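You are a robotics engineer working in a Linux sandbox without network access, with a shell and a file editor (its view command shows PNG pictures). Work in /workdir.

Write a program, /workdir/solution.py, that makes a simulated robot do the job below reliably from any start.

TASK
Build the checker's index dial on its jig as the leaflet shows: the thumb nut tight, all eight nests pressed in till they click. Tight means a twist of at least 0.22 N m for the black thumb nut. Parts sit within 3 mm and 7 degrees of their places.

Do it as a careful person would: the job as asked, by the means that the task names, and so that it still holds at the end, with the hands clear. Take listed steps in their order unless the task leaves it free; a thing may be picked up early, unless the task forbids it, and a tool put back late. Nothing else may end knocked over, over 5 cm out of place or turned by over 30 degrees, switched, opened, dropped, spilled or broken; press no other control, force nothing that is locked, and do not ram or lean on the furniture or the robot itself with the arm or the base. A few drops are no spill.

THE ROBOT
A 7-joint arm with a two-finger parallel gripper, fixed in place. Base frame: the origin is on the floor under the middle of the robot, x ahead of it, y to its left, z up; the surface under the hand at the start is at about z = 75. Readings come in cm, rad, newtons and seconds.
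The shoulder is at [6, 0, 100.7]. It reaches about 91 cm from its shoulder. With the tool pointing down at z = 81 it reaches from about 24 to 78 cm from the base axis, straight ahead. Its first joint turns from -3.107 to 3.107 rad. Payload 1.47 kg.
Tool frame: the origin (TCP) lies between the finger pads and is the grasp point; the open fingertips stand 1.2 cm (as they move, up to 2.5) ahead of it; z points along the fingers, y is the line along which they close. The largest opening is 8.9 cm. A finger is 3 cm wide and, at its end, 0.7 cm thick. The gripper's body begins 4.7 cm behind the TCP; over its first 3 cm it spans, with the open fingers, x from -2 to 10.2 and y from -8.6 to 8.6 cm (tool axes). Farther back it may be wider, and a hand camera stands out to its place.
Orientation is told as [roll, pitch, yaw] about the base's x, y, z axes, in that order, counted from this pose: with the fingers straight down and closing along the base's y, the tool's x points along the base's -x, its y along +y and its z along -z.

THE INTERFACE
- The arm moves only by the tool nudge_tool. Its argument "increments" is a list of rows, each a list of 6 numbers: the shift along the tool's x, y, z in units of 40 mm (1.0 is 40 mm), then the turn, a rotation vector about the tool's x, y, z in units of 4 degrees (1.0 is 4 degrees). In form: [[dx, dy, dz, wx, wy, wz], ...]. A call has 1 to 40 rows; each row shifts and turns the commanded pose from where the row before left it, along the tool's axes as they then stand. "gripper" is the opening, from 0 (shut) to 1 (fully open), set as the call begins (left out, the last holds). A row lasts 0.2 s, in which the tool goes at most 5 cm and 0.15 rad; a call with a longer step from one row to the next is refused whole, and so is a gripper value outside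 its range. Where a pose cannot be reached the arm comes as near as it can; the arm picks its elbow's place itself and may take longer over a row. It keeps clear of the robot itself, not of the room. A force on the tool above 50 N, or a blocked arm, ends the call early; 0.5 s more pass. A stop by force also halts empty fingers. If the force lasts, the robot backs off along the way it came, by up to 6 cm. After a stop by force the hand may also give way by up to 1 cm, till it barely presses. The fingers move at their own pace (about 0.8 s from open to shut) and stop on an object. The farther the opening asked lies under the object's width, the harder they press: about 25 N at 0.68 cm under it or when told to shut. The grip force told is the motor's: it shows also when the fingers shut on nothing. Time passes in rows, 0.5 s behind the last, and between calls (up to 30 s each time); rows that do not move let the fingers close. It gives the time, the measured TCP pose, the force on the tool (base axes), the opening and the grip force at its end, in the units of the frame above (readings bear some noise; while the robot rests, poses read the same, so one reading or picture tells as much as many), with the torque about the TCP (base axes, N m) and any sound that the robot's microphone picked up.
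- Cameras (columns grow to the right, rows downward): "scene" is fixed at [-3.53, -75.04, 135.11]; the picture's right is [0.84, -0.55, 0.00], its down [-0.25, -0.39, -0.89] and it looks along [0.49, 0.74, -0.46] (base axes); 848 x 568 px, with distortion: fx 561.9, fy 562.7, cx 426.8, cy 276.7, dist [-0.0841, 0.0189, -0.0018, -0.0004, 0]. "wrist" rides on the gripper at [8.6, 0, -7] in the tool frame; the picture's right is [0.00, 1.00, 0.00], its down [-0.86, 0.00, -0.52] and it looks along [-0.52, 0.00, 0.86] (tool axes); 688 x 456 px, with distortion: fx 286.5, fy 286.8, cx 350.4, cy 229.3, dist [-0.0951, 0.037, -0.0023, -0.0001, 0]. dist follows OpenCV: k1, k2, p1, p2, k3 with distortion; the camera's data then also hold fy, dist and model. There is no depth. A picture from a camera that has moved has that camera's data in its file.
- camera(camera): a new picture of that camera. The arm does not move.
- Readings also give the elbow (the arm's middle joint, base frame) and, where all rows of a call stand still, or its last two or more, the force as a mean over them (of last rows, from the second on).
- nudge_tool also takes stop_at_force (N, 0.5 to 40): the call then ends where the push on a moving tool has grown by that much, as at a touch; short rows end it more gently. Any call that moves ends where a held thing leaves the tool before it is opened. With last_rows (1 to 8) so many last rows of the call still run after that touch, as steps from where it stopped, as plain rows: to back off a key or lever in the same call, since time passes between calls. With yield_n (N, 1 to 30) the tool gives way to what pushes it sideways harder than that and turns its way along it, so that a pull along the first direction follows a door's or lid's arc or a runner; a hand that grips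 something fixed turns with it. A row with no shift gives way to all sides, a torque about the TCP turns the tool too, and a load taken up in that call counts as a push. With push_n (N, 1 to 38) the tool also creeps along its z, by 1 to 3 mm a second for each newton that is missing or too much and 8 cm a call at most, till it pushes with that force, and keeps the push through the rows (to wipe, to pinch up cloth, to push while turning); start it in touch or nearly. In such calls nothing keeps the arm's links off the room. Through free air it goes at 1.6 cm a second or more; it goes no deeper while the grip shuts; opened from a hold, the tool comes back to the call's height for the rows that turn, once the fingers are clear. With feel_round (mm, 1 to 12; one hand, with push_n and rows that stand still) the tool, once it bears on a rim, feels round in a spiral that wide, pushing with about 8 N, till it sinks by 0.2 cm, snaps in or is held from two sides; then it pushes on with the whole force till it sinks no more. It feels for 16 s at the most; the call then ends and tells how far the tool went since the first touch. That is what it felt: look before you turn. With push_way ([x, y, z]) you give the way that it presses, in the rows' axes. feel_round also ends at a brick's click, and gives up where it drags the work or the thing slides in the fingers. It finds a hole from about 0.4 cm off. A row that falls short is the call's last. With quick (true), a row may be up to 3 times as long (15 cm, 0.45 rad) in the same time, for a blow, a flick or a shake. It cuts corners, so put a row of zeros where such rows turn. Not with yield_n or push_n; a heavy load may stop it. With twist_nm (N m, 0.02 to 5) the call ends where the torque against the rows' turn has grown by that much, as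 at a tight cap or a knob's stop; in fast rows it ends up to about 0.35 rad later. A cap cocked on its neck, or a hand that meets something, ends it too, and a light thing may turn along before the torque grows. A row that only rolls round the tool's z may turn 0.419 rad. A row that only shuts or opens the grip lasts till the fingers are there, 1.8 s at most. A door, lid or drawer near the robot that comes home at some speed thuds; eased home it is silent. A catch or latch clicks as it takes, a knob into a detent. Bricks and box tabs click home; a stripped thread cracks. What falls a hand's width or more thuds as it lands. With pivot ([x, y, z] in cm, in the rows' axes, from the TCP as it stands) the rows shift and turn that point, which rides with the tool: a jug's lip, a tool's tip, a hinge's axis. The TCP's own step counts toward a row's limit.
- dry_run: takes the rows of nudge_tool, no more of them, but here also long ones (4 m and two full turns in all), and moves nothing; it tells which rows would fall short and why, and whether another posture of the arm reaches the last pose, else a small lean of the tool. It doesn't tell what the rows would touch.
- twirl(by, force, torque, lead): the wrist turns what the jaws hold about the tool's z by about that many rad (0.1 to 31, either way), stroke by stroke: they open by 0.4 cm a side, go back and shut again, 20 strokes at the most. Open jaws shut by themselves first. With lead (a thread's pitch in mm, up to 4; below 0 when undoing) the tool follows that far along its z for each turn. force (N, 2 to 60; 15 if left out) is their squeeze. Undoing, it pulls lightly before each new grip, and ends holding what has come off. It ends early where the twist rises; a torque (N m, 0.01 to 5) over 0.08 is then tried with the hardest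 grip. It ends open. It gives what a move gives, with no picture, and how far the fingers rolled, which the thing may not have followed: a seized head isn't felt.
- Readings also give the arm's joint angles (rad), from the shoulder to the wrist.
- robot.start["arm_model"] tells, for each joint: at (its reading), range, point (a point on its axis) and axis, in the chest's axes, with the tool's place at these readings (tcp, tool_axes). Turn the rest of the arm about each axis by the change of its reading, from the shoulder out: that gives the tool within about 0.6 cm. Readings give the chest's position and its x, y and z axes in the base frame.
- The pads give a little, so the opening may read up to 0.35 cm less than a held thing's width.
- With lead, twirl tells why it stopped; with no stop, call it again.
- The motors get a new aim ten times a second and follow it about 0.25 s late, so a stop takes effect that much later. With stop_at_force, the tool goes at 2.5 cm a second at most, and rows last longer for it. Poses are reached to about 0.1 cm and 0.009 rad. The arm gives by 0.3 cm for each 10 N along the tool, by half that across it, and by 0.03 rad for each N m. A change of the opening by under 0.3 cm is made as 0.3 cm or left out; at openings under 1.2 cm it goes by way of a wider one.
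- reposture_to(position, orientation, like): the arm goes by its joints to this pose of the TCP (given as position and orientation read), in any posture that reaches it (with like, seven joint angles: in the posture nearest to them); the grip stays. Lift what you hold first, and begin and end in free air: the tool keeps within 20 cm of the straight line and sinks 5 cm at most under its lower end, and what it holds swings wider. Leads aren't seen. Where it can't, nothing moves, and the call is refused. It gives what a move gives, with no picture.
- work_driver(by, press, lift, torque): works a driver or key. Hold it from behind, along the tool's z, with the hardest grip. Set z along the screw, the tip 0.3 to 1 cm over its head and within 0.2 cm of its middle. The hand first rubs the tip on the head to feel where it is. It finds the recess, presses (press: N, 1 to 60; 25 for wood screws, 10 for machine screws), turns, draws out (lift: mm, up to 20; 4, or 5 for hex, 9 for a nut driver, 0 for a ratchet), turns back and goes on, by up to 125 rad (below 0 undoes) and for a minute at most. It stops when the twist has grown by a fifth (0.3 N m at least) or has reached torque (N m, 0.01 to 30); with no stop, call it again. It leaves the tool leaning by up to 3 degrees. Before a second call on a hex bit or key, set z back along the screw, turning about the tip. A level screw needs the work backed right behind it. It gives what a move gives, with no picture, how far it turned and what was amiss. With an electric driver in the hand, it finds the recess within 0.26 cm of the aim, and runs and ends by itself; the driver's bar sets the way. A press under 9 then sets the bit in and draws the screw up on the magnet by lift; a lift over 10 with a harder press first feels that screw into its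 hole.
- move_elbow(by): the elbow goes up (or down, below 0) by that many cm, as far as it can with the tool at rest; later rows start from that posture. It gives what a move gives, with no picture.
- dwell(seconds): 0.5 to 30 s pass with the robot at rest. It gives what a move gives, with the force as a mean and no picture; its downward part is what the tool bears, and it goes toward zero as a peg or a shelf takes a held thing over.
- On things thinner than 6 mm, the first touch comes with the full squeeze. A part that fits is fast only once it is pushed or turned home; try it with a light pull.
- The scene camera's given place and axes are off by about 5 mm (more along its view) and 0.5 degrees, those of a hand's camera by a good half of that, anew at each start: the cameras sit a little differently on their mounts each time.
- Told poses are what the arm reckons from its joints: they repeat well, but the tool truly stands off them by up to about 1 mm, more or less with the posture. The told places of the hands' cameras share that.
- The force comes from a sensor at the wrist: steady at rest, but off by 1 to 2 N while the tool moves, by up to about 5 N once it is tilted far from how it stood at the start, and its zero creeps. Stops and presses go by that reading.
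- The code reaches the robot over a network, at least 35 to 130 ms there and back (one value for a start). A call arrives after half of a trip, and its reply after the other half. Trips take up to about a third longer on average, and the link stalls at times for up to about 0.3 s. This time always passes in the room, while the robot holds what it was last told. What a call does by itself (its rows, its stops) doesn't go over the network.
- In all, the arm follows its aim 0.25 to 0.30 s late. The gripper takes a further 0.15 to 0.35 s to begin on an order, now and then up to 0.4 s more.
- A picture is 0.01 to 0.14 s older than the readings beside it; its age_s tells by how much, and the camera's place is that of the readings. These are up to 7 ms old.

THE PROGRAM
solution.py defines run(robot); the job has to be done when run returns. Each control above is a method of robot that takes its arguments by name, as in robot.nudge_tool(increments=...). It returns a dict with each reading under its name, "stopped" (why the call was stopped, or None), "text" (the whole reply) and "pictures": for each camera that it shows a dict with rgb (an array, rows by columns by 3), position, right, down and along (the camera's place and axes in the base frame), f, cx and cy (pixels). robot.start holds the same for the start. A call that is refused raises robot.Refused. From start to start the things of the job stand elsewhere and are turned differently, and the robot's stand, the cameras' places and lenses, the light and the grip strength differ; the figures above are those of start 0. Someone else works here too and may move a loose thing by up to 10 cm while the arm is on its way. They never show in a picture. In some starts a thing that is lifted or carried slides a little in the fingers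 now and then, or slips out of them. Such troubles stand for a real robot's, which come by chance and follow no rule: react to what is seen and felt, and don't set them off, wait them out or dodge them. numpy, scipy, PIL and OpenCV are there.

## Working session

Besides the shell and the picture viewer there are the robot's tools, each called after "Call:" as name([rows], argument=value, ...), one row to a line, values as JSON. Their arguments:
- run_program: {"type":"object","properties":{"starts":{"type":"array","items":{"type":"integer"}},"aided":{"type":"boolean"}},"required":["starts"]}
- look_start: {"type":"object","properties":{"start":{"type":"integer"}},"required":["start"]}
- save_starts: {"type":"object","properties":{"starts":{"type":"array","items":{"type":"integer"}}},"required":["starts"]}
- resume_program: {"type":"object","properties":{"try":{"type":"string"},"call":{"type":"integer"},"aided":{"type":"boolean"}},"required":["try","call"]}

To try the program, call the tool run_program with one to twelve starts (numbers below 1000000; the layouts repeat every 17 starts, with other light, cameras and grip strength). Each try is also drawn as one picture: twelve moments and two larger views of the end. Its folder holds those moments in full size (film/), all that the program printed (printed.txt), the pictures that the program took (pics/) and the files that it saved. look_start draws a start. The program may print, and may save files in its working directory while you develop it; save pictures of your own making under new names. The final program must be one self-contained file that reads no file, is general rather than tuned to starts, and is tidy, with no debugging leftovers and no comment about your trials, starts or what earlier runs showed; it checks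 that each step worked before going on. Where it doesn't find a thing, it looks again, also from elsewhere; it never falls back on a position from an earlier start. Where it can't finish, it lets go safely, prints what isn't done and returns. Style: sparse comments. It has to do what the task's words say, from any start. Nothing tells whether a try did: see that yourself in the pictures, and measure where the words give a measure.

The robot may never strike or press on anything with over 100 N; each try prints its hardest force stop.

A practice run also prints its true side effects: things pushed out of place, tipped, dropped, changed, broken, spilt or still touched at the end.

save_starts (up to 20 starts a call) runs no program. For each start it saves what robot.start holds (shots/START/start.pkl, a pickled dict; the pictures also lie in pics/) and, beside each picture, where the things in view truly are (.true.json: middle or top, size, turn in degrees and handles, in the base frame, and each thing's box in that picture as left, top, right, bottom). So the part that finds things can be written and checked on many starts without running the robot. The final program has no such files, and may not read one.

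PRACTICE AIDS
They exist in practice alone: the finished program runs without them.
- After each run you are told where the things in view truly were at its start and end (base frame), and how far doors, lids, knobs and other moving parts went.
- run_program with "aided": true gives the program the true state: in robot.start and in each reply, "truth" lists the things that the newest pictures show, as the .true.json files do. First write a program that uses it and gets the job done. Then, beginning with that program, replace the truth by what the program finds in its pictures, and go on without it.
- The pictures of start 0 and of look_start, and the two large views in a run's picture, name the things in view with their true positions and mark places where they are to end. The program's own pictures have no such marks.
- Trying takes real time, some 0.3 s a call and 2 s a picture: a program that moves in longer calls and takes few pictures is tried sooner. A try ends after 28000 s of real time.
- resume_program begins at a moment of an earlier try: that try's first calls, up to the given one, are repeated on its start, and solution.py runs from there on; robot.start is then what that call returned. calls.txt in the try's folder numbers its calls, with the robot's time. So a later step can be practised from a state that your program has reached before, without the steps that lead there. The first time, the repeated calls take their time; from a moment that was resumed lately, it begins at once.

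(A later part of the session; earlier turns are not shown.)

```bash
cd /workdir && cat dev/src/a_geometry.py dev/src/b_things.py dev/src/d_arm.py
```

```text
"""Builds the index dial on its jig. Lengths are in cm, angles in rad, poses are 4 x 4 in the base frame."""
from collections import deque
from copy import copy
from dataclasses import dataclass, replace
from functools import cached_property, lru_cache
from itertools import product

import cv2
import numpy as np
from scipy.optimize import least_squares
from scipy.sparse.csgraph import dijkstra
from scipy.spatial import KDTree
from scipy.spatial.transform import Rotation

BENCH = 75.0
SHOULDER = np.array([6.0, 0.0, 100.7])
FULL_OPENING = 8.9
UP = np.array([0.0, 0.0, 1.0])
FINGERS_DOWN = np.diag([-1.0, 1.0, -1.0])
rad = np.radians
inv = np.linalg.inv
norm = np.linalg.norm


class Trouble(Exception):
    """A step went wrong in a way that a new attempt may mend."""


class GiveUp(Exception):
    """The job cannot be finished."""


# ---------------------------------------------------------------- geometry

def wrap(angle, period=2 * np.pi):
    return (angle + period / 2) % period - period / 2


def unit(vectors):
    return vectors / (norm(vectors, axis=-1, keepdims=True) + 1e-12)


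def dot(a, b):
    return (a * b).sum(-1, keepdims=True)


def pose(x=0.0, y=0.0, z=0.0, yaw=0.0, pitch=0.0, roll=0.0):
    T = np.eye(4)
    T[:3, :3] = Rotation.from_euler('xyz', [roll, pitch, yaw]).as_matrix()
    T[:3, 3] = x, y, z
    return T


def yaw_of(T):
    return np.arctan2(T[1, 0], T[0, 0])


def tilt_of(T):
    return np.arccos(np.clip(T[2, 2], -1, 1))


def apply(T, points):
    return np.asarray(points, float) @ T[:3, :3].T + T[:3, 3]


def raised(T, height):
    return pose(z=height) @ T


def nudged(T, step, frame):
    """T shifted along the frame's axes and turned about them."""
    change = np.eye(4)
    change[:3, :3], change[:3, 3] = Rotation.from_rotvec(step[3:]).as_matrix(), step[:3]
    return frame @ change @ inv(frame) @ T


def distance(A, B):
    return norm(A[:3, 3] - B[:3, 3])


@dataclass
class Solid:
    """A box whose upright edges may be rounded, down to a cylinder."""
    T: np.ndarray
    half: np.ndarray
    radius: float = 0.0

    def at(self, T):
        return Solid(T @ self.T, self.half, self.radius)

    def grown(self, margin):
        return Solid(self.T, self.half + margin, self.radius + margin)

    def filled(self):
        """The solid with the room under it, which a hand that comes from above cannot use."""
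        depth = max(self.T[2, 3] - self.half[2] - BENCH, 0) / 2 * (self.T[2, 2] > 0.999)
        return Solid(raised(self.T, -depth), self.half + depth * UP, self.radius) if depth else self

    def local(self, points):
        return (points - self.T[:3, 3]) @ self.T[:3, :3]

    def gap(self, points):
        q = np.abs(self.local(points)) - self.half
        side = q[..., :2] + self.radius
        side = norm(np.maximum(side, 0), axis=-1) + np.minimum(side.max(-1), 0) - self.radius
        return np.hypot(np.maximum(side, 0), np.maximum(q[..., 2], 0)) + np.minimum(np.maximum(side, q[..., 2]), 0)

    def hides(self, eye, points):
        start = self.local(eye)
        way = self.local(points) - start + 1e-9
        a, b = (-self.half - start) / way, (self.half - start) / way
        enter, leave = np.minimum(a, b).max(-1), np.maximum(a, b).min(-1)
        enter, leave = np.maximum(enter, 0), np.minimum(leave, 1)
        if self.radius < self.half[:2].max():
            return enter < leave
        nearest = np.clip(-(way[..., :2] @ start[:2]) / (way[..., :2] ** 2).sum(-1), enter, leave)
        return (enter < leave) & (norm(start[:2] + nearest[..., None] * way[..., :2], axis=-1) < self.radius)

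    def base(self):
        """The outline of its underside."""
        x, y, z = self.half
        rows = circle(x, -z, n=int(12 * x) + 12) if self.radius else rectangle(-x, x, -y, y, -z)
        return np.c_[apply(self.T, rows[:, :3]), rows[:, 3:6] @ self.T[:3, :3].T, rows[:, 6]]

    def skin(self, spacing):
        axes = [np.linspace(-h, h, int(np.ceil(2 * h / spacing)) + 1) for h in self.half]
        grid = np.stack(np.meshgrid(*axes), -1).reshape(-1, 3)
        grid = grid[np.isclose(np.abs(grid), self.half).any(1)]
        core = np.clip(grid[:, :2], self.radius - self.half[:2], self.half[:2] - self.radius)
        rim = grid[:, :2] - core
        grid[:, :2] = core + rim * np.minimum(1, self.radius / (norm(rim, axis=1, keepdims=True) + 1e-9))
        return apply(self.T, grid)


def box(x0, x1, y0, y1, z0, z1, radius=0.0):
    low, high = np.array([x0, y0, z0], float), np.array([x1, y1, z1], float)
    return Solid(pose(*(low + high) / 2), np.abs(high - low) / 2, radius)


def cylinder(r, z0, z1, x=0.0, y=0.0):
    return box(x - r, x + r, y - r, y + r, z0, z1, r)


# An outline is an array of rows: a point, the level normal that points out of the part, and
# a flag for edges at the foot of a wall, which show only where the wall faces the camera.

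def circle(r, z, x=0.0, y=0.0, n=36, hole=False, foot=False):
    a = (np.arange(n) + 0.5) * 2 * np.pi / n
    out = np.c_[np.cos(a), np.sin(a), np.zeros(n)]
    return np.c_[out * r + [x, y, z], -out if hole else out, np.full(n, foot)]


def lines(corners, z, spacing=0.35, foot=False):
    """Edges from corner to corner, with the part on their left."""
    rows = []
    for a, b in zip(np.array(corners[:-1], float), np.array(corners[1:], float)):
        length = norm(b - a)
        way = (b - a) / length
        for t in np.linspace(0.15, length - 0.15, max(2, round(length / spacing))):
            rows.append([*(a + t * way), z, way[1], -way[0], 0, foot])
    return np.array(rows)


def rectangle(x0, x1, y0, y1, z, spacing=0.35, hole=False):
    corners = [(x0, y0), (x1, y0), (x1, y1), (x0, y1), (x0, y0)]
    return lines(corners[::-1] if hole else corners, z, spacing)


# ---------------------------------------------------------------- the things of the job

BRIGHT, RED, BLUE, NOT_GREEN = (0.6, 0.2, 0.2), (1.0, 0.0, 0.0), (0.0, -1.0, 1.0), (1.0, -1.0, 0.0)


@dataclass(eq=False)
class Kind:
    name: str
    outline: np.ndarray
    level: float                # height of the face that is searched for
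    channel: tuple              # mix of colours in which that face stands out
    solids: tuple = ()
    period: float = 0.0         # turn after which it looks the same; 0 if round
    colour: str = ''
    width: float = 0.0          # across the grip
    band: tuple = (0.0, 0.0)    # heights between which the fingers may hold it
    offsets: tuple = (0.0,)     # how far off the middle of the pads it may be held
    drop: float = 0.0           # height over its seat at which the hand can go no lower

    @property
    def top(self):
        return self.outline[self.outline[:, 6] == 0]

    @cached_property
    def rims(self):
        return np.vstack([self.top] + [solid.base() for solid in self.solids])

    @property
    def radius(self):
        return norm(self.outline[:, :2], axis=1).max()

    @property
    def middle(self):
        return self.level / 2 * UP

    def edges(self, eye):
        """Points and directions of the clear edges that show from an eye above, all in the thing's own frame."""
        facing = dot(unit(eye - self.outline[:, :3]), self.outline[:, 3:6])[:, 0] > 0.3
        rows = self.outline[facing | (self.outline[:, 6] == 0)]
        return rows[:, :3], np.cross(UP, rows[:, 3:6])

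    def all_edges(self, eye):
        """The same for an eye on any side, with the flanks."""
        flanks = [side * s.radius * unit(np.cross(UP, eye)) + (s.T[2, 3] + z) * UP for s in self.solids if s.radius
                  for side in (-1, 1) for z in np.arange(0.15 - s.half[2], s.half[2] - 0.1, 0.2)]
        points = np.vstack([self.rims[:, :3], *flanks])
        ways = np.vstack([np.cross(UP, self.rims[:, 3:6])] + [UP] * len(flanks))
        rays = points + np.array([0.2, 0.5, 1, 2, 3])[:, None, None] * unit(eye - points)
        shown = np.min([solid.gap(rays) for solid in self.solids], axis=(0, 1)) > -0.03
        return points[shown], ways[shown]


POST, DOWEL_CIRCLE, NEST_CIRCLE = 11.0, 1.9, 6.4
NEST_PLACES = [(NEST_CIRCLE * np.cos(a), NEST_CIRCLE * np.sin(a)) for a in rad(22.5 + 45 * np.arange(8))]
NUT_TORQUE, THREAD_LEAD = 0.3, 1.5     # N m, mm
BLADE = pose(yaw=rad(205))

JIG = Kind('jig', np.vstack([rectangle(-5.93, 13.45, -4.95, 4.95, 1.18, 0.6), circle(2.46, 2.0, n=48),
                             circle(1.16, 7.77, POST, n=24), rectangle(POST - 0.5, POST + 0.5, -0.5, 0.5, 10, 0.25),
                             circle(0.4, 9.5, n=12)]), 1.18, BRIGHT,
           (box(-6, 13.5, -5, 5, 0, 1.2), *[cylinder(0.45, 0, 1.6, x, y) for x in (-4.8, 12.3) for y in (-3.8, 3.8)],
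            cylinder(2.5, 0, 2), box(-0.7, 0.7, -1, 1, 0, 5.2), cylinder(0.6, 0, 9.5),
            cylinder(1.2, 0, 7.8, POST), box(POST - 0.7, POST + 0.7, -0.7, 0.7, 0, 10)), 2 * np.pi)
LEAFLET = Kind('leaflet', lines([(-21, 1.5), (-21, 0), (21, 0), (21, 1.5)], 0.3, 0.5), 0.3, RED,
               (box(-21.5, 21.5, 0, 1, 0, 30).at(pose(roll=rad(-27))), box(-21.5, 21.5, 0.2, 19.5, 0, 1),
                box(-21.5, 21.5, 9, 19.5, 0, 18)), 2 * np.pi)
MAST = Kind('mast', np.vstack([lines([(-8, 5.6), (-8, 0), (-6, 0)], 0.2), lines([(-6, 0), (6, 0)], 0.2),
                               lines([(6, 0), (8, 0), (8, 2)], 0.2)]), 0.2, RED,
            (box(-6, 6, -0.1, 6.1, 0, 16.5), box(-8, 8, 0, 6, 0, 0.7), cylinder(1.4, 0, 90, 0, 3)), 2 * np.pi)
BLOCK = Kind('dowel block', rectangle(-4.22, 4.22, -1.99, 1.99, 1.8), 1.8, RED,
             (box(-4.2, 4.2, -2, 2, 0, 1.8),), np.pi, 'warm')
TRAY = Kind('nest tray', rectangle(-12.3, 12.3, -7.35, 7.35, 1.2, 0.6), 1.2, BLUE,
            (box(-11, 11, -6.1, 6.1, 0, 0.3), *[box(-12.3, 12.3, 6.1 * s, 7.35 * s, 0, 1.4) for s in (-1, 1)],
             *[box(11 * s, 12.3 * s, -7.35, 7.35, 0, 1.4) for s in (-1, 1)]), np.pi, 'blue')

THRUST_RING = Kind('thrust ring', np.vstack([circle(2.69, 1, n=48), circle(1.27, 0.94, n=28, hole=True),
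                                             circle(2.68, 0.1, foot=True)]), 1.0, RED,
                   (cylinder(2.7, 0, 1),), 0, 'warm', 5.4, (0.25, 1.0), drop=0.55)
HUB = Kind('hub', np.vstack([circle(2.8, 2.37, n=48), rectangle(-0.8, 0.8, -1.1, 1.1, 2.4, 0.25, hole=True),
                             *[circle(0.5, 2.4, x, n=12, hole=True) for x in (-DOWEL_CIRCLE, DOWEL_CIRCLE)],
                             circle(2.79, 0.05, foot=True)]), 2.4, BRIGHT,
           (cylinder(2.8, 0, 2.4),), np.pi, 'pale', 5.6, (0.35, 2.4))
DOWEL = Kind('dowel', np.vstack([circle(0.29, 3.79, n=16), circle(0.4, 3.67, n=16, foot=True),
                                 circle(0.4, 0.1, n=40, foot=True)]), 3.8, BRIGHT,
             (cylinder(0.4, 0, 3.8),), 0, 'pale', 0.8, (1.65, 3.8), (0.75, -0.75), drop=1.0)
DIAL = Kind('dial', np.vstack([circle(8.5, 0.78, n=72), *[circle(1.0, 0.78, *p, n=14, hole=True) for p in NEST_PLACES],
                               circle(0.66, 2.16, n=16, hole=True),
                               *[circle(0.46, 2.16, x, n=16, hole=True) for x in (-DOWEL_CIRCLE, DOWEL_CIRCLE)]]),
            0.78, BRIGHT, (cylinder(8.5, 0, 0.8), cylinder(2.7, 0.8, 2.2)), np.pi, 'pale', 5.4, (1.0, 2.2))
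CLAMP_RING = Kind('clamp ring', np.vstack([circle(2.29, 0.97, n=48), circle(0.73, 1, n=24, hole=True),
                                           circle(2.27, 0.03, foot=True)]), 1.0, BRIGHT,
                  (cylinder(2.3, 0, 1),), 0, 'pale', 4.6, (0.2, 1.0), (0.0, -1.0))
NUT = Kind('thumb nut', np.vstack([circle(2.06, 2.2, n=48), circle(0.59, 2.2, n=16, hole=True),
                                   circle(2.08, 0.82, foot=True)]), 2.2, NOT_GREEN,
           (cylinder(2.1, 0.8, 2.2), cylinder(1.15, 0, 0.8)), 0, 'dark', 4.2, (0.5, 2.2))
NEST = Kind('nest', np.vstack([circle(1.3, 2), circle(0.49, 1.96, n=12, hole=True),
                               circle(1.01, 0.28, n=24, foot=True)]), 2.0, RED,
            (cylinder(1.3, 0.8, 2), cylinder(0.95, 0, 0.8)), 0, 'red', 2.6, (0.65, 2.0), drop=0.3)
BLADE_CORNERS = apply(BLADE, [(1.7, -0.25, 0), (7.4, -0.25, 0), (7.4, 0.25, 0), (1.7, 0.25, 0)])[:, :2]
GATE = Kind('gate', np.vstack([lines([(-1.3, -1.3), (1.3, -1.3), (1.3, 1.3), (-1.3, 1.3), (-1.3, -0.2)], 2, 0.25),
                               rectangle(-0.85, 0.85, -0.85, 0.85, 2, 0.3, hole=True), lines(BLADE_CORNERS, 2)]),
            2.0, RED, (box(-1.3, 1.3, -1.3, 1.3, 0, 2), box(1, 7.4, -0.25, 0.25, 0, 2).at(BLADE)),
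            2 * np.pi, 'warm', 2.6, (0.4, 2.0), (0.0, 1.45, -1.45))
TWO_FACED = THRUST_RING, HUB, DOWEL, CLAMP_RING

CHECKER = box(-42, 3, 31, 70, 0, 46)
COLUMN = cylinder(7.5, 60, 112, *SHOULDER[:2])


@dataclass(eq=False)
class Thing:
    kind: Kind
    T: np.ndarray
    stray: bool = False         # has fallen and does not stand as it did

    @property
    def middle(self):
        return apply(self.T, self.kind.middle)

    @property
    def lies(self):
        return tilt_of(self.T) > rad(40)

    def solids(self):
        return [solid.at(self.T) for solid in self.kind.solids]


def flipped(kind, T):
    return T @ pose(z=kind.level, roll=np.pi)


def fingertip(opening):
    """How far the fingertips stand ahead of the TCP."""
    return np.sqrt(5.5 ** 2 - (opening / 2 - 0.9) ** 2) - 2.96


@lru_cache(maxsize=None)
def hand_solids(opening):
    y, tip = opening / 2, fingertip(opening)
    solids = [box(-2.3, 2.3, -5, 5, -8, -4.7, 1.5), box(-3.4, 3.4, -5.5, 5.5, -13, -8, 2.5)]
    for side in (-1, 1):
        for half, thick, far, near in ((1.5, 0.8, 0, 2), (1.5, 1.3, 2, 4), (1.4, 3.2, 4, 6), (1.2, 4.2, 6, 9)):
            solids.append(box(-half, half, side * y, side * (y + thick), tip - near, tip - far))
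    return solids


@lru_cache(maxsize=None)
def hand_points(opening, spacing):
    others = [box(-5.6, -2.5, -1.6, 1.6, -12.8, -8.3), box(7.2, 11, -1.8, 1.8, -9.3, -5.3), box(3, 7.2, -1, 1, -13, -9),
              cylinder(4.0, -20, -13), box(-1.3, 1.3, -5.8, 5.8, -18, -15.3), cylinder(4.6, -30, -20)]
    return np.vstack([s.skin(spacing if min(s.half) < 0.7 else 2 * spacing) for s in hand_solids(opening) + others])


# ---------------------------------------------------------------- the arm

# A state of the hand is [x, y, z, yaw, lean, roll], with the yaw unwrapped as the wrist joint allows.

def tool_pose(states):
    states = np.asarray(states, float)
    T = np.zeros(states.shape[:-1] + (4, 4))
    T[..., :3, :3] = Rotation.from_euler('ZYX', states[..., 3:]).as_matrix() @ FINGERS_DOWN
    T[..., :3, 3], T[..., 3, 3] = states[..., :3], 1
    return T


def azimuth(points):
    return np.arctan2(points[..., 1] - SHOULDER[1], points[..., 0] - SHOULDER[0])


def state_of(T):
    T = np.asarray(T)
    turn, side = T[..., :3, :3] @ FINGERS_DOWN, azimuth(T[..., :3, 3])
    yaw = side + (np.arctan2(turn[..., 1, 0], turn[..., 0, 0]) - side) % (2 * np.pi)
    lean, roll = -np.arcsin(np.clip(turn[..., 2, 0], -1, 1)), np.arctan2(turn[..., 2, 1], turn[..., 2, 2])
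    return np.concatenate([T[..., :3, 3], np.stack([yaw, lean, roll], -1)], -1)


def near_robot(side, turn, radius, height):
    return np.r_[SHOULDER[:2] + radius * np.array([np.cos(side), np.sin(side)]), BENCH + height, side + turn, 0, 0]


def above(state, height):
    return state + [0, 0, height, 0, 0, 0]


def effort(a, b):
    return np.hypot(norm((a - b)[..., :3], axis=-1) / 20, norm((a - b)[..., 3:], axis=-1) / 0.7)


class Arm:
    """Keeps the measured state of the hand, and its aim, from which the robot counts each step."""

    def __init__(self, robot):
        self.robot = robot
        self.model = robot.start['arm_model']
        self.mounting = np.zeros(6), np.zeros(3)
        self.sounds = ''
        self.note(robot.start)
        self.aim = self.state.copy()
        self.view = View(robot.start['pictures']['wrist'], self.tool, self.gap)

    @property
    def lens(self):
        return apply(inv(self.view.tool), self.view.T[:3, 3])

    def note(self, reply):
        position, (roll, lean, yaw) = np.array(reply['position']), reply['orientation']
        wrist = azimuth(position) + np.pi - reply['joint angles'][6]
        self.state = np.r_[position, wrist + wrap(yaw - wrist), lean, roll]
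        self.tool = tool_pose(self.state)
        self.gap = reply['finger_gap']
        self.sounds += str(reply.get('heard') or '')
        self.reply = reply

    def call(self, control, **arguments):
        self.note(getattr(self.robot, control)(**arguments))

    def picture(self):
        self.view = View(self.robot.camera(camera='wrist')['pictures']['wrist'], self.tool, self.gap)
        self.view.mount(*self.mounting)
        return self.view

    def grip(self, opening):
        self.call('nudge_tool', increments=[[0] * 6], gripper=float(np.clip(opening / FULL_OPENING, 0, 1)))

    def move(self, goal, step=4.5, **options):
        """Goes straight to the goal. False if it was stopped or fell short."""
        way = goal - self.aim
        count = int(max(norm(way[:3]) / step, norm(way[3:]) / 0.14)) + 1
        states = np.linspace(self.aim, goal, count + 1)
        for first in range(0, count, 40):
            leg = states[first:first + 41]
            T = tool_pose(leg)
            steps = inv(T[:-1]) @ T[1:]
            rows = np.c_[steps[:, :3, 3] / 4, Rotation.from_matrix(steps[:, :3, :3]).as_rotvec() / rad(4)]
            self.call('nudge_tool', increments=rows.tolist(), **options)
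            short = self.state - leg[-1]
            if self.reply['stopped'] or norm(short[:3]) > 0.8 or norm(short[3:]) > 0.06:
                on_line = "row's line" in (self.reply['stopped'] or '')
                along = (self.state - leg[0])[:3] @ way[:3] / (way[:3] @ way[:3] + 1e-9)
                self.aim = leg[0] + along * way if on_line else self.state.copy()
                return False
            self.aim = leg[-1] + 0.4 * short
        return True

    def press(self, push, **options):
        down = (-UP @ self.tool[:3, :3]).tolist()
        self.call('nudge_tool', increments=[[0] * 6] * (3 if options else 15), push_n=push, push_way=down, **options)
        self.aim = self.state.copy()

    def screw(self, angle, push):
        self.call('nudge_tool', increments=[[0, 0, 0, 0, 0, 2]] * round(angle / rad(8)), push_n=push)
        self.aim = self.state.copy()

    def twirl(self, angle, torque):
        self.call('twirl', by=angle, force=15, torque=torque, lead=np.sign(angle) * THREAD_LEAD)
        self.aim = self.state.copy()

    def glide(self, goal, step=4.5):
        """A long move in stages, between which the drifting elbow is brought back."""
        self.straighten()
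        for state in np.linspace(self.aim, goal, int(effort(self.aim, goal)) + 2)[1:]:
            if not self.move(state, step):
                return False
            self.straighten()
        return True

    def straighten(self):
        """Brings the elbow into the arm's upright plane, in steps so small that the tool hardly stirs."""
        for _ in range(5):
            joints = np.array(self.reply['joint angles'])
            if abs(joints[2]) < 0.2:
                return
            third, marks = joints[2] - np.clip(joints[2], -0.35, 0.35), self.tool_marks(joints)
            like = least_squares(lambda q: np.r_[self.tool_marks(q) - marks, 20 * (q[2] - third)], joints).x
            try:
                self.call('reposture_to', position=self.aim[:3].tolist(), like=like.tolist(),
                          orientation=wrap(self.aim[:2:-1]).tolist())
            except self.robot.Refused:
                return

    def tool_marks(self, joints):
        """Where three points that ride with the tool are at these joint angles."""
        model = self.model
        marks = model['tcp'] + 15 * np.array(model['tool_axes'])
        for point, axis, turn in list(zip(model['point'], model['axis'], joints - model['at']))[::-1]:
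            marks = Rotation.from_rotvec(turn * np.array(axis)).apply(marks - point) + point
        return marks.ravel()
```

```bash
cd /workdir && cat dev/src/e_planning.py dev/src/f_station.py; cat dev/hook.py
```

```text
# ---------------------------------------------------------------- planning

FAR, MARGIN, HOVER, PLAY = 4.0, 1.5, 7.0, 1.2


def arm_shape(T):
    """The elbow, the wrist, and the directions of the forearm and of the link on from the wrist, for tool poses."""
    along = T[..., :3, 2]
    flange = T[..., :3, 3] - 24.7 * along
    forearm = (flange - SHOULDER) * [1, 1, 0]
    for _ in range(3):
        link = unit(forearm - along * dot(forearm, along))
        wrist = flange - 7.6 * link
        stretch, out = norm(wrist - SHOULDER, axis=-1, keepdims=True), unit(wrist - SHOULDER)
        up = unit(UP - out * out[..., 2:])
        ahead = np.clip((stretch ** 2 + 29.8 ** 2 - 35.1 ** 2) / (2 * stretch), -29.8, 29.8)
        rise = np.sqrt(29.8 ** 2 - ahead ** 2)
        slope = np.arctan2(rise, stretch - ahead) + 0.222
        elbow, forearm = SHOULDER + ahead * out + rise * up, np.cos(slope) * out - np.sin(slope) * up
    return elbow, wrist, forearm, link


def reachable(states):
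    T = tool_pose(states)
    _, wrist, forearm, link = arm_shape(T)
    stretch = norm(wrist - SHOULDER, axis=-1)
    bend = dot(forearm, T[..., :3, 2])[..., 0]
    bent = (bend < np.cos(rad(20))) & (bend > np.cos(rad(135)))
    unwound = (dot(link, T[..., :3, 0])[..., 0] > np.cos(rad(167))) & (abs(states[..., 3] - azimuth(wrist) - np.pi) < 3)
    return (stretch > 12.5) & (stretch < 62.8) & bent & unwound & (T[..., 2, 2] < -np.cos(rad(62)))


def gaps(states, points, solids):
    """The gap from each solid to the forearm and to points that ride with the tool, in each state."""
    T = tool_pose(states)
    cloud = points @ T[:, :3, :3].transpose(0, 2, 1) + T[:, None, :3, 3]
    forearm = np.linspace(*arm_shape(T)[:2], 8, axis=1)
    low, high = cloud.min(1), cloud.max(1)
    out = np.full((len(states), len(solids)), FAR)
    for k, solid in enumerate(solids):
        centre, extent = solid.T[:3, 3], np.abs(solid.T[:3, :3]) @ solid.half + FAR
        near = ((low < centre + extent) & (high > centre - extent)).all(1)
        if near.any():
            out[near, k] = solid.gap(cloud[near][:, (cloud[near, :, 2] < centre[2] + extent[2]).any(0)]).min(1)
        if solid is not COLUMN and centre[2] + extent[2] > forearm[..., 2].min() - 9.5:
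            out[:, k] = np.minimum(out[:, k], solid.gap(forearm).min(1) - 9.5)
    return np.minimum(out, FAR)


def waypoints(end, other):
    """Places that may lead from one end of a way towards the other: up, sideways and in towards the robot."""
    turns = [end[3] - azimuth(end), other[3] - azimuth(other)]
    radius = norm((end[:3] - SHOULDER)[:2])
    nodes = [above(end, lift) for lift in (5, 12)]
    nodes += [end + [9 * np.cos(a), 9 * np.sin(a), 2, 0, 0, 0] for a in azimuth(end) + rad([90, 135, 180, 225, 270])]
    sides = azimuth(end), (azimuth(end) + azimuth(other)) / 2
    return nodes + [near_robot(*node) for node in product(sides, turns, (radius, (radius + 32) / 2, 32), (19, 33))]


def route(start, goal, trail, points, solids):
    """The cheapest chain of straight moves from start to goal that keeps clear of the solids, or None."""
    def room(states):
        return gaps(states, points, solids).min(1)

    def free(i, j):
        states = np.linspace(nodes[i], nodes[j], int(14 * effort(nodes[i], nodes[j])) + 2)
        margin = min(rooms[i] - 0.2, rooms[j] - 0.2, MARGIN)
        return reachable(states[1:-1]).all() and room(states[::4]).min() > margin and room(states).min() > margin

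    nodes = np.array(waypoints(start, goal) + waypoints(goal, start) + list(trail))
    nodes = np.vstack([start, goal, nodes[reachable(nodes) & (room(nodes) > MARGIN + 0.5)]])
    rooms = room(nodes)
    cost, known = effort(nodes[:, None], nodes[None]) + 0.6, set()
    for _ in range(600):
        total, before = dijkstra(cost, indices=0, return_predecessors=True)
        if np.isinf(total[1]):
            return None
        chain = [1]
        while chain[0]:
            chain.insert(0, before[chain[0]])
        for i, j in zip(chain, chain[1:]):
            if (i, j) not in known and not free(i, j):
                cost[i, j] = cost[j, i] = np.inf
                break
            known.add((i, j))
        else:
            return nodes[chain[1:]]


def span(kind, grasp):
    """The part's width between the fingers."""
    return kind.level if abs(grasp[2, 1]) > 0.7 else kind.width


def upright_grasps(kind, leans):
    """(cost, tool pose on the part) with the fingertips as low on it as they may be."""
    for lean, offset in product(leans, kind.offsets):
        height = kind.band[0] + 1.5 * abs(np.sin(lean)) + offset * np.sin(lean)
        if height < kind.band[1] - 0.35:
            T = tool_pose([0, 0, height, 0, lean, 0]) @ pose(-offset, 0, -fingertip(kind.width))
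            yield 14 * abs(lean) + abs(offset), T


def lying_grasps(thing):
    """(cost, tool pose on the part) for a part that has fallen over, with the fingers closing level across it."""
    kind = thing.kind
    spin = np.arctan2(thing.T[2, 1], thing.T[2, 0])
    across = (thing.T @ pose(yaw=spin - wrap(spin, np.pi / 2) * (kind is GATE)))[:3, 1]
    along = unit(np.cross(across, UP))
    floor = apply(thing.T, kind.rims[:, :3])[:, 2].min()
    heights = [np.mean(kind.band) + 0.3 * np.ptp(kind.band) * thing.T[2, 2]]
    if kind is DOWEL:
        heights = kind.level - 0.35, kind.level / 2, 0.35
    for height, lean, offset, depth in product(heights, rad([0, -30, 30, 40, 50]), (-1.3, -0.7, 0, 0.7, 1.3),
                                               (0.2, 0.5, 0.9)):
        level = pose(*apply(thing.T, height * UP))
        level[:3, :3] = np.c_[along, across, np.cross(along, across)]
        if level[2, 3] - 1.5 * abs(np.sin(lean)) - offset * np.sin(lean) - depth * np.cos(lean) > floor + 0.08:
            for yaw in (0, np.pi):
                T = level @ tool_pose([0, 0, 0, yaw, lean, 0]) @ pose(-offset, 0, depth - fingertip(kind.width))
                yield 4 * (1 - min(depth, 1.5 - abs(offset))), inv(thing.T) @ T


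def awkwardness(tools, opening, solids):
    """A cost for standing at each tool pose: high near solids and the wrist's limit, endless if impossible."""
    tools, states, points = np.asarray(tools), state_of(tools), hand_points(opening, 0.8)
    cost, possible = np.full(len(states), np.inf), reachable(states) & reachable(above(states, HOVER))
    heights = tools[possible, 2, :3] @ points.T + states[possible, 2:3] - BENCH
    possible[possible] = (heights > np.where(points[:, 2] < -3, 1.0, 0.03)).all(1)
    if possible.any():
        good = states[possible]
        gap = gaps(good, points, [solid.filled() for solid in solids])
        strain = 0.3 * ((good[:, 3] - azimuth(good)) / np.pi - 1) ** 6 + 2 * good[:, 4] ** 2 + 8 * np.abs(good[:, 5])
        cost[possible] = np.where(gap.min(1) > 0.05, 6 * np.exp(-gap / 0.4).sum(1) + strain, np.inf)
    return cost, states


def awkward_to_take(thing, tools, width, solids):
    """The same for taking the thing, with the fingers open round it and shut on it."""
    cost, states = awkwardness(tools, width + PLAY, solids + thing.solids())
    if np.isfinite(cost).any():
        cost = np.maximum(cost, awkwardness(tools, width, solids)[0])
    return cost, states


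def random_grasp(thing, random):
    """(cost, tool pose on the part) for a grasp that may be shallow, off-centre, askew or on the part's two ends."""
    kind = thing.kind
    low = 0 if kind is DOWEL and thing.lies else kind.band[0]
    height, yaw, offset, aside, depth = random.uniform((low + 0.3, 0, -1.3, -0.45, 0.2),
                                                       (kind.level - 0.3, 2 * np.pi, 1.3, 0.45, 1.0))
    lean, roll = random.normal(0, (0.35, 0.15)) * random.integers(2, size=2)
    grasp = inv(thing.T) @ tool_pose([0, 0, 0, yaw, lean, roll])
    closing, width = grasp[:3, 1], span(kind, grasp)
    by_ends = abs(closing[2]) > 0.7
    grasp[:3, 3] = kind.middle if by_ends else height * UP
    square = np.eye(3)[np.argmax(np.abs(closing))] if by_ends or kind is GATE else unit(closing * [1, 1, 0])
    x, _, z = np.abs(square @ grasp[:3, :3])
    skew, hold = np.hypot(x, z), min(1.5 - abs(offset) - x * width / 2, depth - z * width / 2)
    firm = hold > 0.15 and skew < (0.35 if kind is DOWEL else 0.12)
    cost = 20 - 8 * hold + 4 * abs(aside) + 10 * skew + 3 * by_ends if firm else np.inf
    return cost, grasp @ pose(offset, aside, depth - fingertip(width))


def odd_grasps(thing, solids, random):
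    """The best of many random grasps, for a part in a tight spot."""
    ways = []
    for _ in range(20):
        drawn = [random_grasp(thing, random) for _ in range(2000)]
        for width in thing.kind.width, thing.kind.level:
            group = [(base, grasp) for base, grasp in drawn if base < np.inf and span(thing.kind, grasp) == width]
            if group:
                costs, _ = awkward_to_take(thing, [thing.T @ grasp for _, grasp in group], width, solids)
                ways += [(cost + way[0], way) for cost, way in zip(costs, group) if cost < np.inf]
    return [way for _, way in sorted(ways, key=lambda way: way[0])[:20]]


def choose_grasp(thing, place, solids, grasps):
    """The best way to take the thing and set it at the place: (cost, tool state on it, its pose at the place)."""
    kind = thing.kind
    yaws = np.arange(0, 2 * np.pi, np.pi / 2 if kind is GATE else rad(15))
    turned = np.array([pose(yaw=yaw) for yaw in yaws])
    pairs = np.abs(wrap(yaws[:, None] - yaws, kind.period or 1e-6)) < 1e-3
    lowest, best = raised(place, kind.drop * (tilt_of(place) < 0.1)), (np.inf, None, None)
    for base, grasp in grasps:
        if base > best[0]:
            continue
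        width = span(kind, grasp)
        taking, from_states = awkward_to_take(thing, thing.T @ turned @ grasp, width, solids)
        if np.isinf(taking).all():
            continue
        setting, to_states = awkwardness(lowest @ turned @ grasp, width + PLAY, solids)
        cost = base + taking[:, None] + setting + 0.1 * np.abs(from_states[:, None, 3] - to_states[:, 3])
        i, j = np.unravel_index(np.argmin(np.where(pairs, cost, np.inf)), cost.shape)
        if pairs[i, j] and cost[i, j] < best[0]:
            best = cost[i, j], from_states[i], place @ pose(yaw=yaws[j] - yaws[i])
    return best


def choose_turn(thing, spots, solids):
    """The best way to set a fallen part more upright on a spot: (tool state on it, its new pose), or None."""
    kind, opening, ways = thing.kind, thing.kind.width + PLAY, []
    turned = np.array([pose(yaw=yaw) for yaw in np.arange(0, 2 * np.pi, np.pi / 2 if kind is GATE else rad(15))])
    for base, grasp in lying_grasps(thing):
        taking, states = awkward_to_take(thing, thing.T @ turned @ grasp, kind.width, solids)
        grasp = turned[np.argmin(taking)] @ grasp
        for lean in rad(np.arange(-30, 51, 10)):
            tool = tool_pose([0, 0, 0, 0, lean, 0])
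            foot = apply(tool @ inv(grasp), kind.rims[:, :3])[:, 2].min()
            fall = max(foot - apply(tool, hand_points(opening, 0.8))[:, 2].min() + 0.1, 0)
            tilt = tilt_of(tool @ inv(grasp))
            if tilt < tilt_of(thing.T) - rad(25):
                cost = base + taking.min() + 12 * max(tilt, rad(10)) + 6 * fall
                ways.append((cost, states[np.argmin(taking)], grasp, lean, BENCH - foot + fall))
    for cost, state, grasp, lean, height in sorted(ways, key=lambda way: way[0])[:40]:
        tools = tool_pose([[*spot[:2], height, yaw, lean, 0] for spot in spots for yaw in rad(np.arange(0, 360, 30))])
        setting, _ = awkwardness(tools, opening, solids)
        if cost + setting.min() < np.inf:
            return state, tools[np.argmin(setting + 0.005 * np.arange(len(tools)))] @ inv(grasp)
    return None


# ---------------------------------------------------------------- the station

BENCH_AREA = (-47, 51, -22, 30)


class Station:
    """Knows what stands where on the bench, and moves the hand clear of it."""

    def __init__(self, arm):
        self.arm = arm
        self.random = np.random.default_rng(0)
        self.jig = None
        self.fixed, self.loose = [], []
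        self.held = None            # its pose is counted from the tool
        self.first_views = []
        self.strays = []            # where fallen parts were thought to be
        self.trail = deque(maxlen=6)

    def solids(self, but=None):
        things = [thing for thing in self.fixed + self.loose if thing is not but]
        return [COLUMN, CHECKER.at(self.jig)] + [solid for thing in things for solid in thing.solids()]

    def screens(self):
        return [s for thing in self.fixed for s in thing.solids() if s.T[2, 3] + s.half[2] > BENCH + 9]

    def holding(self):
        return self.held is not None and self.arm.gap > span(self.held.kind, inv(self.held.T)) - 0.5

    def riding_points(self):
        load = [solid.skin(1.5) for solid in self.held.solids()] if self.held else []
        return np.vstack([hand_points(round(self.arm.gap, 1), 1.5), *load])

    def way_to(self, goal, margin=0.0):
        solids = [solid if solid is COLUMN else solid.grown(margin) for solid in self.solids()]
        solids.append(box(-100, 100, -100, 100, 0, BENCH + 3))
        return route(self.arm.aim, goal, self.trail, self.riding_points(), solids)

    def follow(self, way):
        if way is None:
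            raise Trouble('there is no clear way for the hand')
        for state in way:
            self.trail.append(self.arm.aim)
            if not self.arm.glide(state, 3.5 if self.held else 4.5):
                if self.held and not self.holding():
                    raise Trouble('the part slipped out of the fingers')
                back = self.trail[-1] - self.arm.aim
                self.arm.move(self.arm.aim + back / max(4 * effort(back, 0), 1), 2)
                raise Trouble('the hand was held up on its way')

    def travel(self, goal):
        self.follow(self.way_to(goal))

    def rest(self):
        side = azimuth(self.arm.aim)
        return near_robot(side, self.arm.aim[3] - side, 32, 33)

    def set_jaws(self, opening):
        """Changes the opening of the empty hand where there is room for that."""
        swept = np.vstack([hand_points(round(gap, 1), 1.5) for gap in np.linspace(self.arm.gap, opening, 5)])
        states = np.array([above(self.arm.aim, height) for height in (0, 3, 6, 12)] + [self.rest()])
        roomy = reachable(states) & (gaps(states, swept, self.solids()).min(1) > 1)
        if abs(opening - self.arm.gap) > 0.3 and not roomy[0]:
            self.travel(states[np.argmax(roomy) or -1])
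        self.arm.grip(opening)

    def look(self, target, reach, worth, margin=0.0):
        """Takes a picture of the target from the place whose view is worth the most, if there is one."""
        states = []
        for turn, lean, ahead, aside in product(rad(np.arange(20, 341, 40)), rad([0, -15, 15, 30]),
                                                (0.2, 0.5), (0, -0.5, 0.5)):
            state = np.r_[0, 0, 0, azimuth(target) + turn, lean, 0]
< truncated lines 294-341 >
...G.outline[:, :3])
        stations = [(20, 30), (100, 22), (180, 24), (260, 22), (340, 24)]
        views = []
        for turn, reach in stations[::1 if self.arm.state[3] - azimuth(self.arm.state) < np.pi else -1]:
            def worth(view):
                return view.sees(outline).mean() * np.exp(-abs(state_of(view.tool)[3] - azimuth(middle) - rad(turn)))
            views.append(self.look(middle, reach, worth, margin=1.5))
        return [view for view in views if view]

    def find_furniture(self, views):
        _, leaflet = search(views, LEAFLET, self.jig, (-45, 20, 0, 26), yaws=rad(np.arange(-8, 8.1)), count=1)[0]
        _, mast = search(views, MAST, self.jig, (12, 45, 5, 28), yaws=[0], count=1)[0]
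        self.fixed[:3] = Thing(JIG, self.jig), Thing(LEAFLET, leaflet), Thing(MAST, mast)

    def cover(self, views, times):
        """Adds pictures, from other places each time, till every spot of the bench shows in that many."""
        views, screens = list(views), self.screens()
        spots = plane_grid(self.jig, (-44, 47, -17, 25), 1.0, 3.0).reshape(-1, 3)
        spots = spots[np.min([s.gap(spots) for thing in self.fixed for s in thing.solids()], axis=0) > 1.5]
        spots = spots[norm(spots - SHOULDER, axis=1) < 90]

        def shown(view):
            sight = view.T[:3, 3] - spots
            return view.sees(spots, screens) & (norm(sight, axis=1) < np.minimum(46, sight[:, 2] / 0.78))

        def worth(view):
            fresh = min([distance(view.T, other.T) / 10 for other in views] + [1])
            return fresh * ((shown(view) & (counts < times)).sum() - 2)
        counts = sum(map(shown, views), np.zeros(len(spots), int))
        while (counts < times).any():
            near = (norm(spots[counts < times, None] - spots, axis=2) < 16) & (counts < times)
            pull = np.exp(-norm(spots[counts < times] - self.arm.state[:3], axis=1) / 60)
            near = near[np.argmax(near.sum(1) * pull)]
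            view = self.look(spots[near].mean(0), self.random.uniform(30, 38), worth)
            views += [view] if view else []
            counts += shown(view) if view and (shown(view) & (counts < times)).any() else near
        return views

    def survey(self, wanted, views=()):
        """Looks over the whole bench and lists the loose things that stand flat on it."""
        self.set_jaws(FULL_OPENING)
        views = self.cover(views, 1)
        self.first_views = self.first_views or views
        self.loose = []
        for kind, count in wanted.items():
            self.loose += self.identify(views, kind, count)
        return views

    def identify(self, views, kind, count):
        if kind is DOWEL:
            blocks = [thing for thing in self.loose if thing.kind is BLOCK]
            return [Thing(DOWEL, block.T @ pose(x, 0, 0.5)) for block in blocks for x in (-2.2, 2.2)]
        known = [solid for thing in self.fixed + self.loose for solid in thing.solids()]
        frame, found = raised(self.jig, 0.3 if kind is NEST else 0), []
        for score, T in search(views, kind, frame, BENCH_AREA, [s.grown(0.3) for s in known], count=count + 14):
            floors = [thing.solids()[0] for thing in self.loose if thing.kind is TRAY]
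            T[2, 3] = BENCH + 0.3 * any(floor.gap(T[:3, 3]) < 0.1 for floor in floors)
            T, share = fit(views, kind, T, (0.5, 0.5, 0, 0, 0, 0.1 * bool(kind.period)), (3, 2), known)
            if score > 0.3 and share > 0.5 and has_colour(face_colour(views, kind, T, known), kind.colour):
                found.append((score * share, dial_by_its_dowel_holes(views, T) if kind is DIAL else T))
        return [Thing(kind, T) for _, T in sorted(found, key=lambda hit: -hit[0])[:count]]

    def novelty(self, merit, kind, T):
        """What is left of a fit's merit beyond the edges that were there before anything fell."""
        solids = self.solids()
        views = nearest_views(self.first_views, apply(T, kind.middle) + UP, solids)
        return merit - 0.8 * max(agreement(views, kind, T, solids), 0)

    def suspects(self, kind, views, hooks):
        """(merit, pose) for the places where the pictures seem to show a fallen part; the best first."""
        solids = self.solids()
        low, high = (grounded(plane_grid(self.jig, BENCH_AREA, z, 0.25), solids) for z in (1, 20))
        points = np.vstack([ground[fresh & coloured(views, kind, ground + height * UP, solids)] + 0.5 * UP
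                            for ground, fresh in ((low, True), (high, (high > low).any(-1)))
                            for height in (0.5, kind.level - 0.05)])
        centres = patches(points[self.in_the_open(kind, points)], max(kind.radius, 2.5))
        starts = [search_resting(views, kind, centre, solids) for centre in centres]
        starts += [search_hanging(views, kind, hook, solids) for hook in hooks]
        hits = [fit_tumbled(views, kind, start, solids) for start in starts]
        hits = [(self.novelty(merit, kind, T), T) for merit, T in hits if merit > 0.2 and self.plausible(kind, T)]
        return sorted((hit for hit in hits if hit[0] > 0.12), key=lambda hit: -hit[0])

    def find_stray(self, kind, views, hooks):
        """Looks for a part that has fallen anywhere and in any way. The hooks are points where it may have caught."""
        tried, seen = [], []
        for _, T in self.suspects(kind, self.cover(views + self.circle_jig(), 2), hooks):
            if len(tried) == 5 or any(rank > 0.35 for rank, _ in seen):
                break
            if all(distance(T, other) > 3 for other in tried):
                tried.append(T)
                merit, thing = self.inspect(kind, T)
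                merit = merit > 0.3 and self.novelty(merit, kind, thing.T)
                if merit > 0.22:
                    seen.append((merit - 0.04 * self.times_found(thing), thing))
        _, thing = max(seen, key=lambda hit: hit[0], default=(0, None))
        self.strays += [thing.middle] if thing else []
        return thing

    def times_found(self, thing):
        return sum(norm(spot - thing.middle) < 1 for spot in self.strays)

    def in_the_open(self, kind, points):
        """Which points are over the bench, but not over the leaflet, the mast or a mounted part of that kind."""
        u, v, _ = np.moveaxis(apply(inv(self.jig), points), -1, 0)
        taken = [solid.grown(0.4) for thing in self.fixed if thing.kind in (LEAFLET, MAST, kind)
                 for solid in thing.solids()]
        return (u > -44.5) & (u < 48.5) & (v > -19.6) & (grounded(points, taken)[..., 2] == BENCH)

    def plausible(self, kind, T):
        """Whether the part would be in the open there, and not inside another loose thing."""
        point = apply(T, kind.middle) + 0.3 * UP
        return self.in_the_open(kind, point) and all(s.gap(point) > -0.2 for t in self.loose for s in t.solids())

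    def inspect(self, kind, T):
        """Looks closely, from three sides, at a part that lies about there. Gives the fit's merit and the thing."""
        views, solids, middle = [], self.solids(), apply(T, kind.middle)
        around = middle + (kind.radius + 1) * circle(1, 0, n=8)[:, :3] + UP

        def worth(view):
            sight = unit(view.T[:3, 3] - middle)
            fresh = min([norm(sight - unit(other.T[:3, 3] - middle)) for other in views] + [0.7])
            return view.sees(around, solids).mean() ** 2 * sight[2] * fresh
        for _ in range(3):
            views += filter(None, [self.look(middle, 19 + kind.radius, worth) or self.look(middle, 30, worth)])
        merit, T = fit_tumbled(views, kind, [T] + search_resting(views, kind, middle, solids), solids)
        if T is None or not self.plausible(kind, T):
            return 0.0, None
        if kind in TWO_FACED and T[2, 2] < 0:
            T = flipped(kind, T)
        if kind is DIAL:
            T = dial_by_its_dowel_holes(views, T)
        flat = pose(*grounded(T[:3, 3], [s for s in solids if s.half[:2].min() > 4]), yaw_of(T))
        if tilt_of(T) < rad(4) and distance(T, flat) < 0.25:
            return merit, Thing(kind, flat, stray=kind is DOWEL)
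        return merit, Thing(kind, T, stray=True)




# ---- dev hook
import pickle as _pk, time as _time, sys as _sys
np.set_printoptions(precision=2, suppress=True, linewidth=190)
JOINTS, LOG, FITS, OUT = [], [], [], open('trace.txt', 'w', buffering=1)
def tr(*a): print(*a, file=OUT)
_vinit = View.__init__
def _vi(self, picture, tool, opening):
    _vinit(self, picture, tool, opening); self.n = len(LOG); LOG.append((dict(picture), tool.copy(), opening))
View.__init__ = _vi
def _save(job):
    small = [({k: (cv2.imencode('.png', v)[1] if k == 'rgb' else v) for k, v in p.items()}, T, g) for p, T, g in LOG]
    _pk.dump(dict(views=small, mounting=job.arm.mounting, jig=job.jig, fixed=[(t.kind.name, t.T) for t in job.fixed], fits=FITS, joints=JOINTS, truth=TRUTH), open('log.pkl', 'wb'))
_fit = fit
def fit(views, kind, guess, spread, *a, **k):
    T, share = _fit(views, kind, guess, spread, *a, **k)
    who = _sys._getframe(1).f_code.co_name
    if who == '<genexpr>': who = _sys._getframe(2).f_code.co_name
    if who != 'refine': FITS.append((who, [v.n for v in views], kind.name, guess, T, share))
    ax = np.eye(3)
    if who not in ('identify', 'pose_in_hand', 'refine'): tr(f'   fit {who} #{views[-1].n} {kind.name} {share:.2f}', (T[:3, 3] - guess[:3, 3]) @ ax, np.degrees(Rotation.from_matrix(T[:3, :3] @ guess[:3, :3].T).as_rotvec() @ ax).round(1))
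    return T, share
_note = Arm.note
def _n(self, reply):
    _note(self, reply)
    JOINTS.append((reply['t'], *reply['joint angles'], *self.state, *reply['ft_force'], self.gap))
    if reply.get('heard') or (reply['stopped'] and 'changed by as much' not in reply['stopped']): tr('   !', reply['t'], reply.get('heard'), (reply['stopped'] or '')[:60], reply.get('the tool went since the first touch', ''), reply.get('fingers rolled', ''), 'gap', self.gap)
Arm.note = _n
def _wrap(cls, name, before=None, after=None):
    f = getattr(cls, name)
    def g(self, *a, **k):
        if before: before(self, *a)
        r = f(self, *a, **k)
        if after: after(self, r, *a)
        return r
    setattr(cls, name, g)
def truth(job, *names):
    for t in job.arm.robot.camera(camera='scene').get('truth') or []:
        if any(n in t['name'] for n in names): yield t
TRUTH = {}
def _pic(self):
    reply = self.robot.camera(camera='wrist')
    self.view = View(reply['pictures']['wrist'], self.tool, self.gap); self.view.mount(*self.mounting)
    TRUTH[self.view.n] = reply.get('truth')
    return self.view
Arm.picture = _pic
_pih = pose_in_hand
def pose_in_hand(view, kind, believed):
    T, share = _pih(view, kind, believed); ax = view.tool[:3, :3]
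    FITS.append(('check_grip', [view.n], kind.name, believed, T, share))
    mid = apply(T, [0, 0, max(s.T[2, 3] + s.half[2] for s in kind.solids) / 2])
    tt = min(TRUTH.get(view.n) or [], key=lambda t: norm(t['centre'] - mid), default=None)
    tr(f'   hand #{view.n} {share:.2f}', ('SLID' if distance(T, believed) > 0.2 else 'kept') + f" {(T - believed)[:3, 3] @ ax} {np.degrees(Rotation.from_matrix(T[:3, :3] @ believed[:3, :3].T).as_rotvec() @ ax).round(1)}", '' if tt is None else f"err {(tt['centre'] - mid) @ ax} tilt {tt['tilt']}")
    return T, share
def _rel(job): return (inv(job.jig) @ job.arm.tool @ job.held.T)[:3, 3] if job.held else None
JOB = []
_wrap(Job, '__init__', after=lambda j, r, *a: JOB.append(j))
_wrap(Job, 'mount', before=lambda j, s: (tr(f'== {s.title} t={j.arm.reply["t"]}'), snap(j, f'{len(STEPS) - len(j.left)}_{j.arm.reply["t"]:.0f}')))
_wrap(Job, 'pick', before=lambda j, t, s: tr('  pick', (inv(j.jig) @ t.T)[:3, 3], 'turn', np.degrees([s[3] - azimuth(s), s[4]]).round()), after=lambda j, r, *a: tr('  held', j.held and j.held.T[:3, 3], j.arm.gap))
_wrap(Arm, 'press', before=lambda a, p: tr('  caught', _rel(JOB[0])), after=lambda a, r, p: tr('  felt', p, _rel(JOB[0]) if JOB[0].held else round(a.state[2] - 84.9, 2), a.reply['ft_force']))
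_wrap(Job, 'touch', after=lambda j, r, *a: tr(f'  touch {r:.2f}'))
_wrap(Arm, 'screw', before=lambda a, *k: tr('  screw', _rel(JOB[0])), after=lambda a, *k: tr('  screwed', _rel(JOB[0]), a.reply['ft_force']))
_wrap(Job, 'release', before=lambda j: tr('  release', _rel(j), j.arm.reply['ft_force']))
_wrap(Job, 'put_back', before=lambda j: tr('  PUT BACK', j.arm.reply['t'], _rel(j), j.arm.gap))
_wrap(Job, 'shift', before=lambda j, t, s, spot: tr('  SHIFT to', (inv(j.jig) @ spot)[:3, 3], 'tilt', np.degrees([tilt_of(t.T), tilt_of(spot)]).round()))
def _insp(j, r, kind, T):
    m, t = r
    tt = t and min((x for k in range(len(LOG) - 3, len(LOG)) for x in TRUTH.get(k) or []), key=lambda x: norm(x['centre'] - t.middle), default=None)
    tr(f'  INSPECT #{len(LOG) - 3} {kind.name} {m:.2f}', t and (apply(inv(j.jig), t.middle), round(np.degrees(tilt_of(t.T))), t.stray), tt and (tt['name'], tt['centre'] - t.middle, tt['tilt']))
_wrap(Station, 'inspect', after=_insp)
_wrap(Job, 'recover', before=lambda j, s: snap(j, f'r{len(STEPS) - len(j.left)}_{j.arm.reply["t"]:.0f}'))
_wrap(Job, 'take', before=lambda j, t, p: t.stray and snap(j, f't{len(STEPS) - len(j.left)}_{j.arm.reply["t"]:.0f}'))
_wrap(Station, 'find_jig', after=lambda j, r: tr('jig', j.jig[:2, 3], np.degrees(yaw_of(j.jig)).round(1), j.arm.mounting[0] * [1, 1, 1, 57, 57, 57], [(inv(j.jig) @ t.T)[:2, 3] for t in j.fixed[1:3]]))
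_wrap(Station, 'survey', after=lambda j, r, *a: tr('survey', len(LOG), [(t.kind.name[:5], *map(float, t.T[:2, 3].round(1))) for t in j.loose]))
_KINDS = {k.name: k for k in list(globals().values()) if isinstance(k, Kind)}
class _P(_pk.Pickler):
    def persistent_id(self, o):
        if isinstance(o, Kind): return ('kind', o.name)
        if isinstance(o, Step): return ('step', o.title)
        if type(o).__name__ == 'Robot': return ('robot',)
        if isinstance(o, np.ndarray) and o.ndim == 3 and o.size > 1e5: return ('img', o.shape)
def snap(job, tag):
    m = type(_sys)('solmod'); m.__dict__.update(globals()); _sys.modules[Job.__module__] = m
    with open(f'snap_{tag}.pkl', 'wb') as f: _P(f).dump(job)
def unsnap(robot, run, tag):
    class U(_pk.Unpickler):
        def persistent_load(self, p):
            return {'kind': lambda: _KINDS[p[1]], 'robot': lambda: robot, 'img': lambda: np.zeros(p[1], np.float32), 'step': lambda: next(s for s in STEPS if s.title == p[1])}[p[0]]()
        def find_class(self, mod, name): return globals()[name] if name in ('Thing', 'Job', 'Arm', 'View', 'Solid') else super().find_class(mod, name)
    job = U(open(__import__('glob').glob(f'/workdir/runs/{run}*/snap_{tag}*.pkl')[0], 'rb')).load(); JOB.append(job)
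    job.arm.model = _pk.load(open('/workdir/shots/0/start.pkl', 'rb'))['arm_model']
    return job
_print = print
def print(*a, **k):
    _print(*a, **k)
    if 'file' not in k: _print('PRINT', *a, file=OUT)
_run = run
def run(robot):
    try: _run(robot)
    finally: _save(JOB[0])
```

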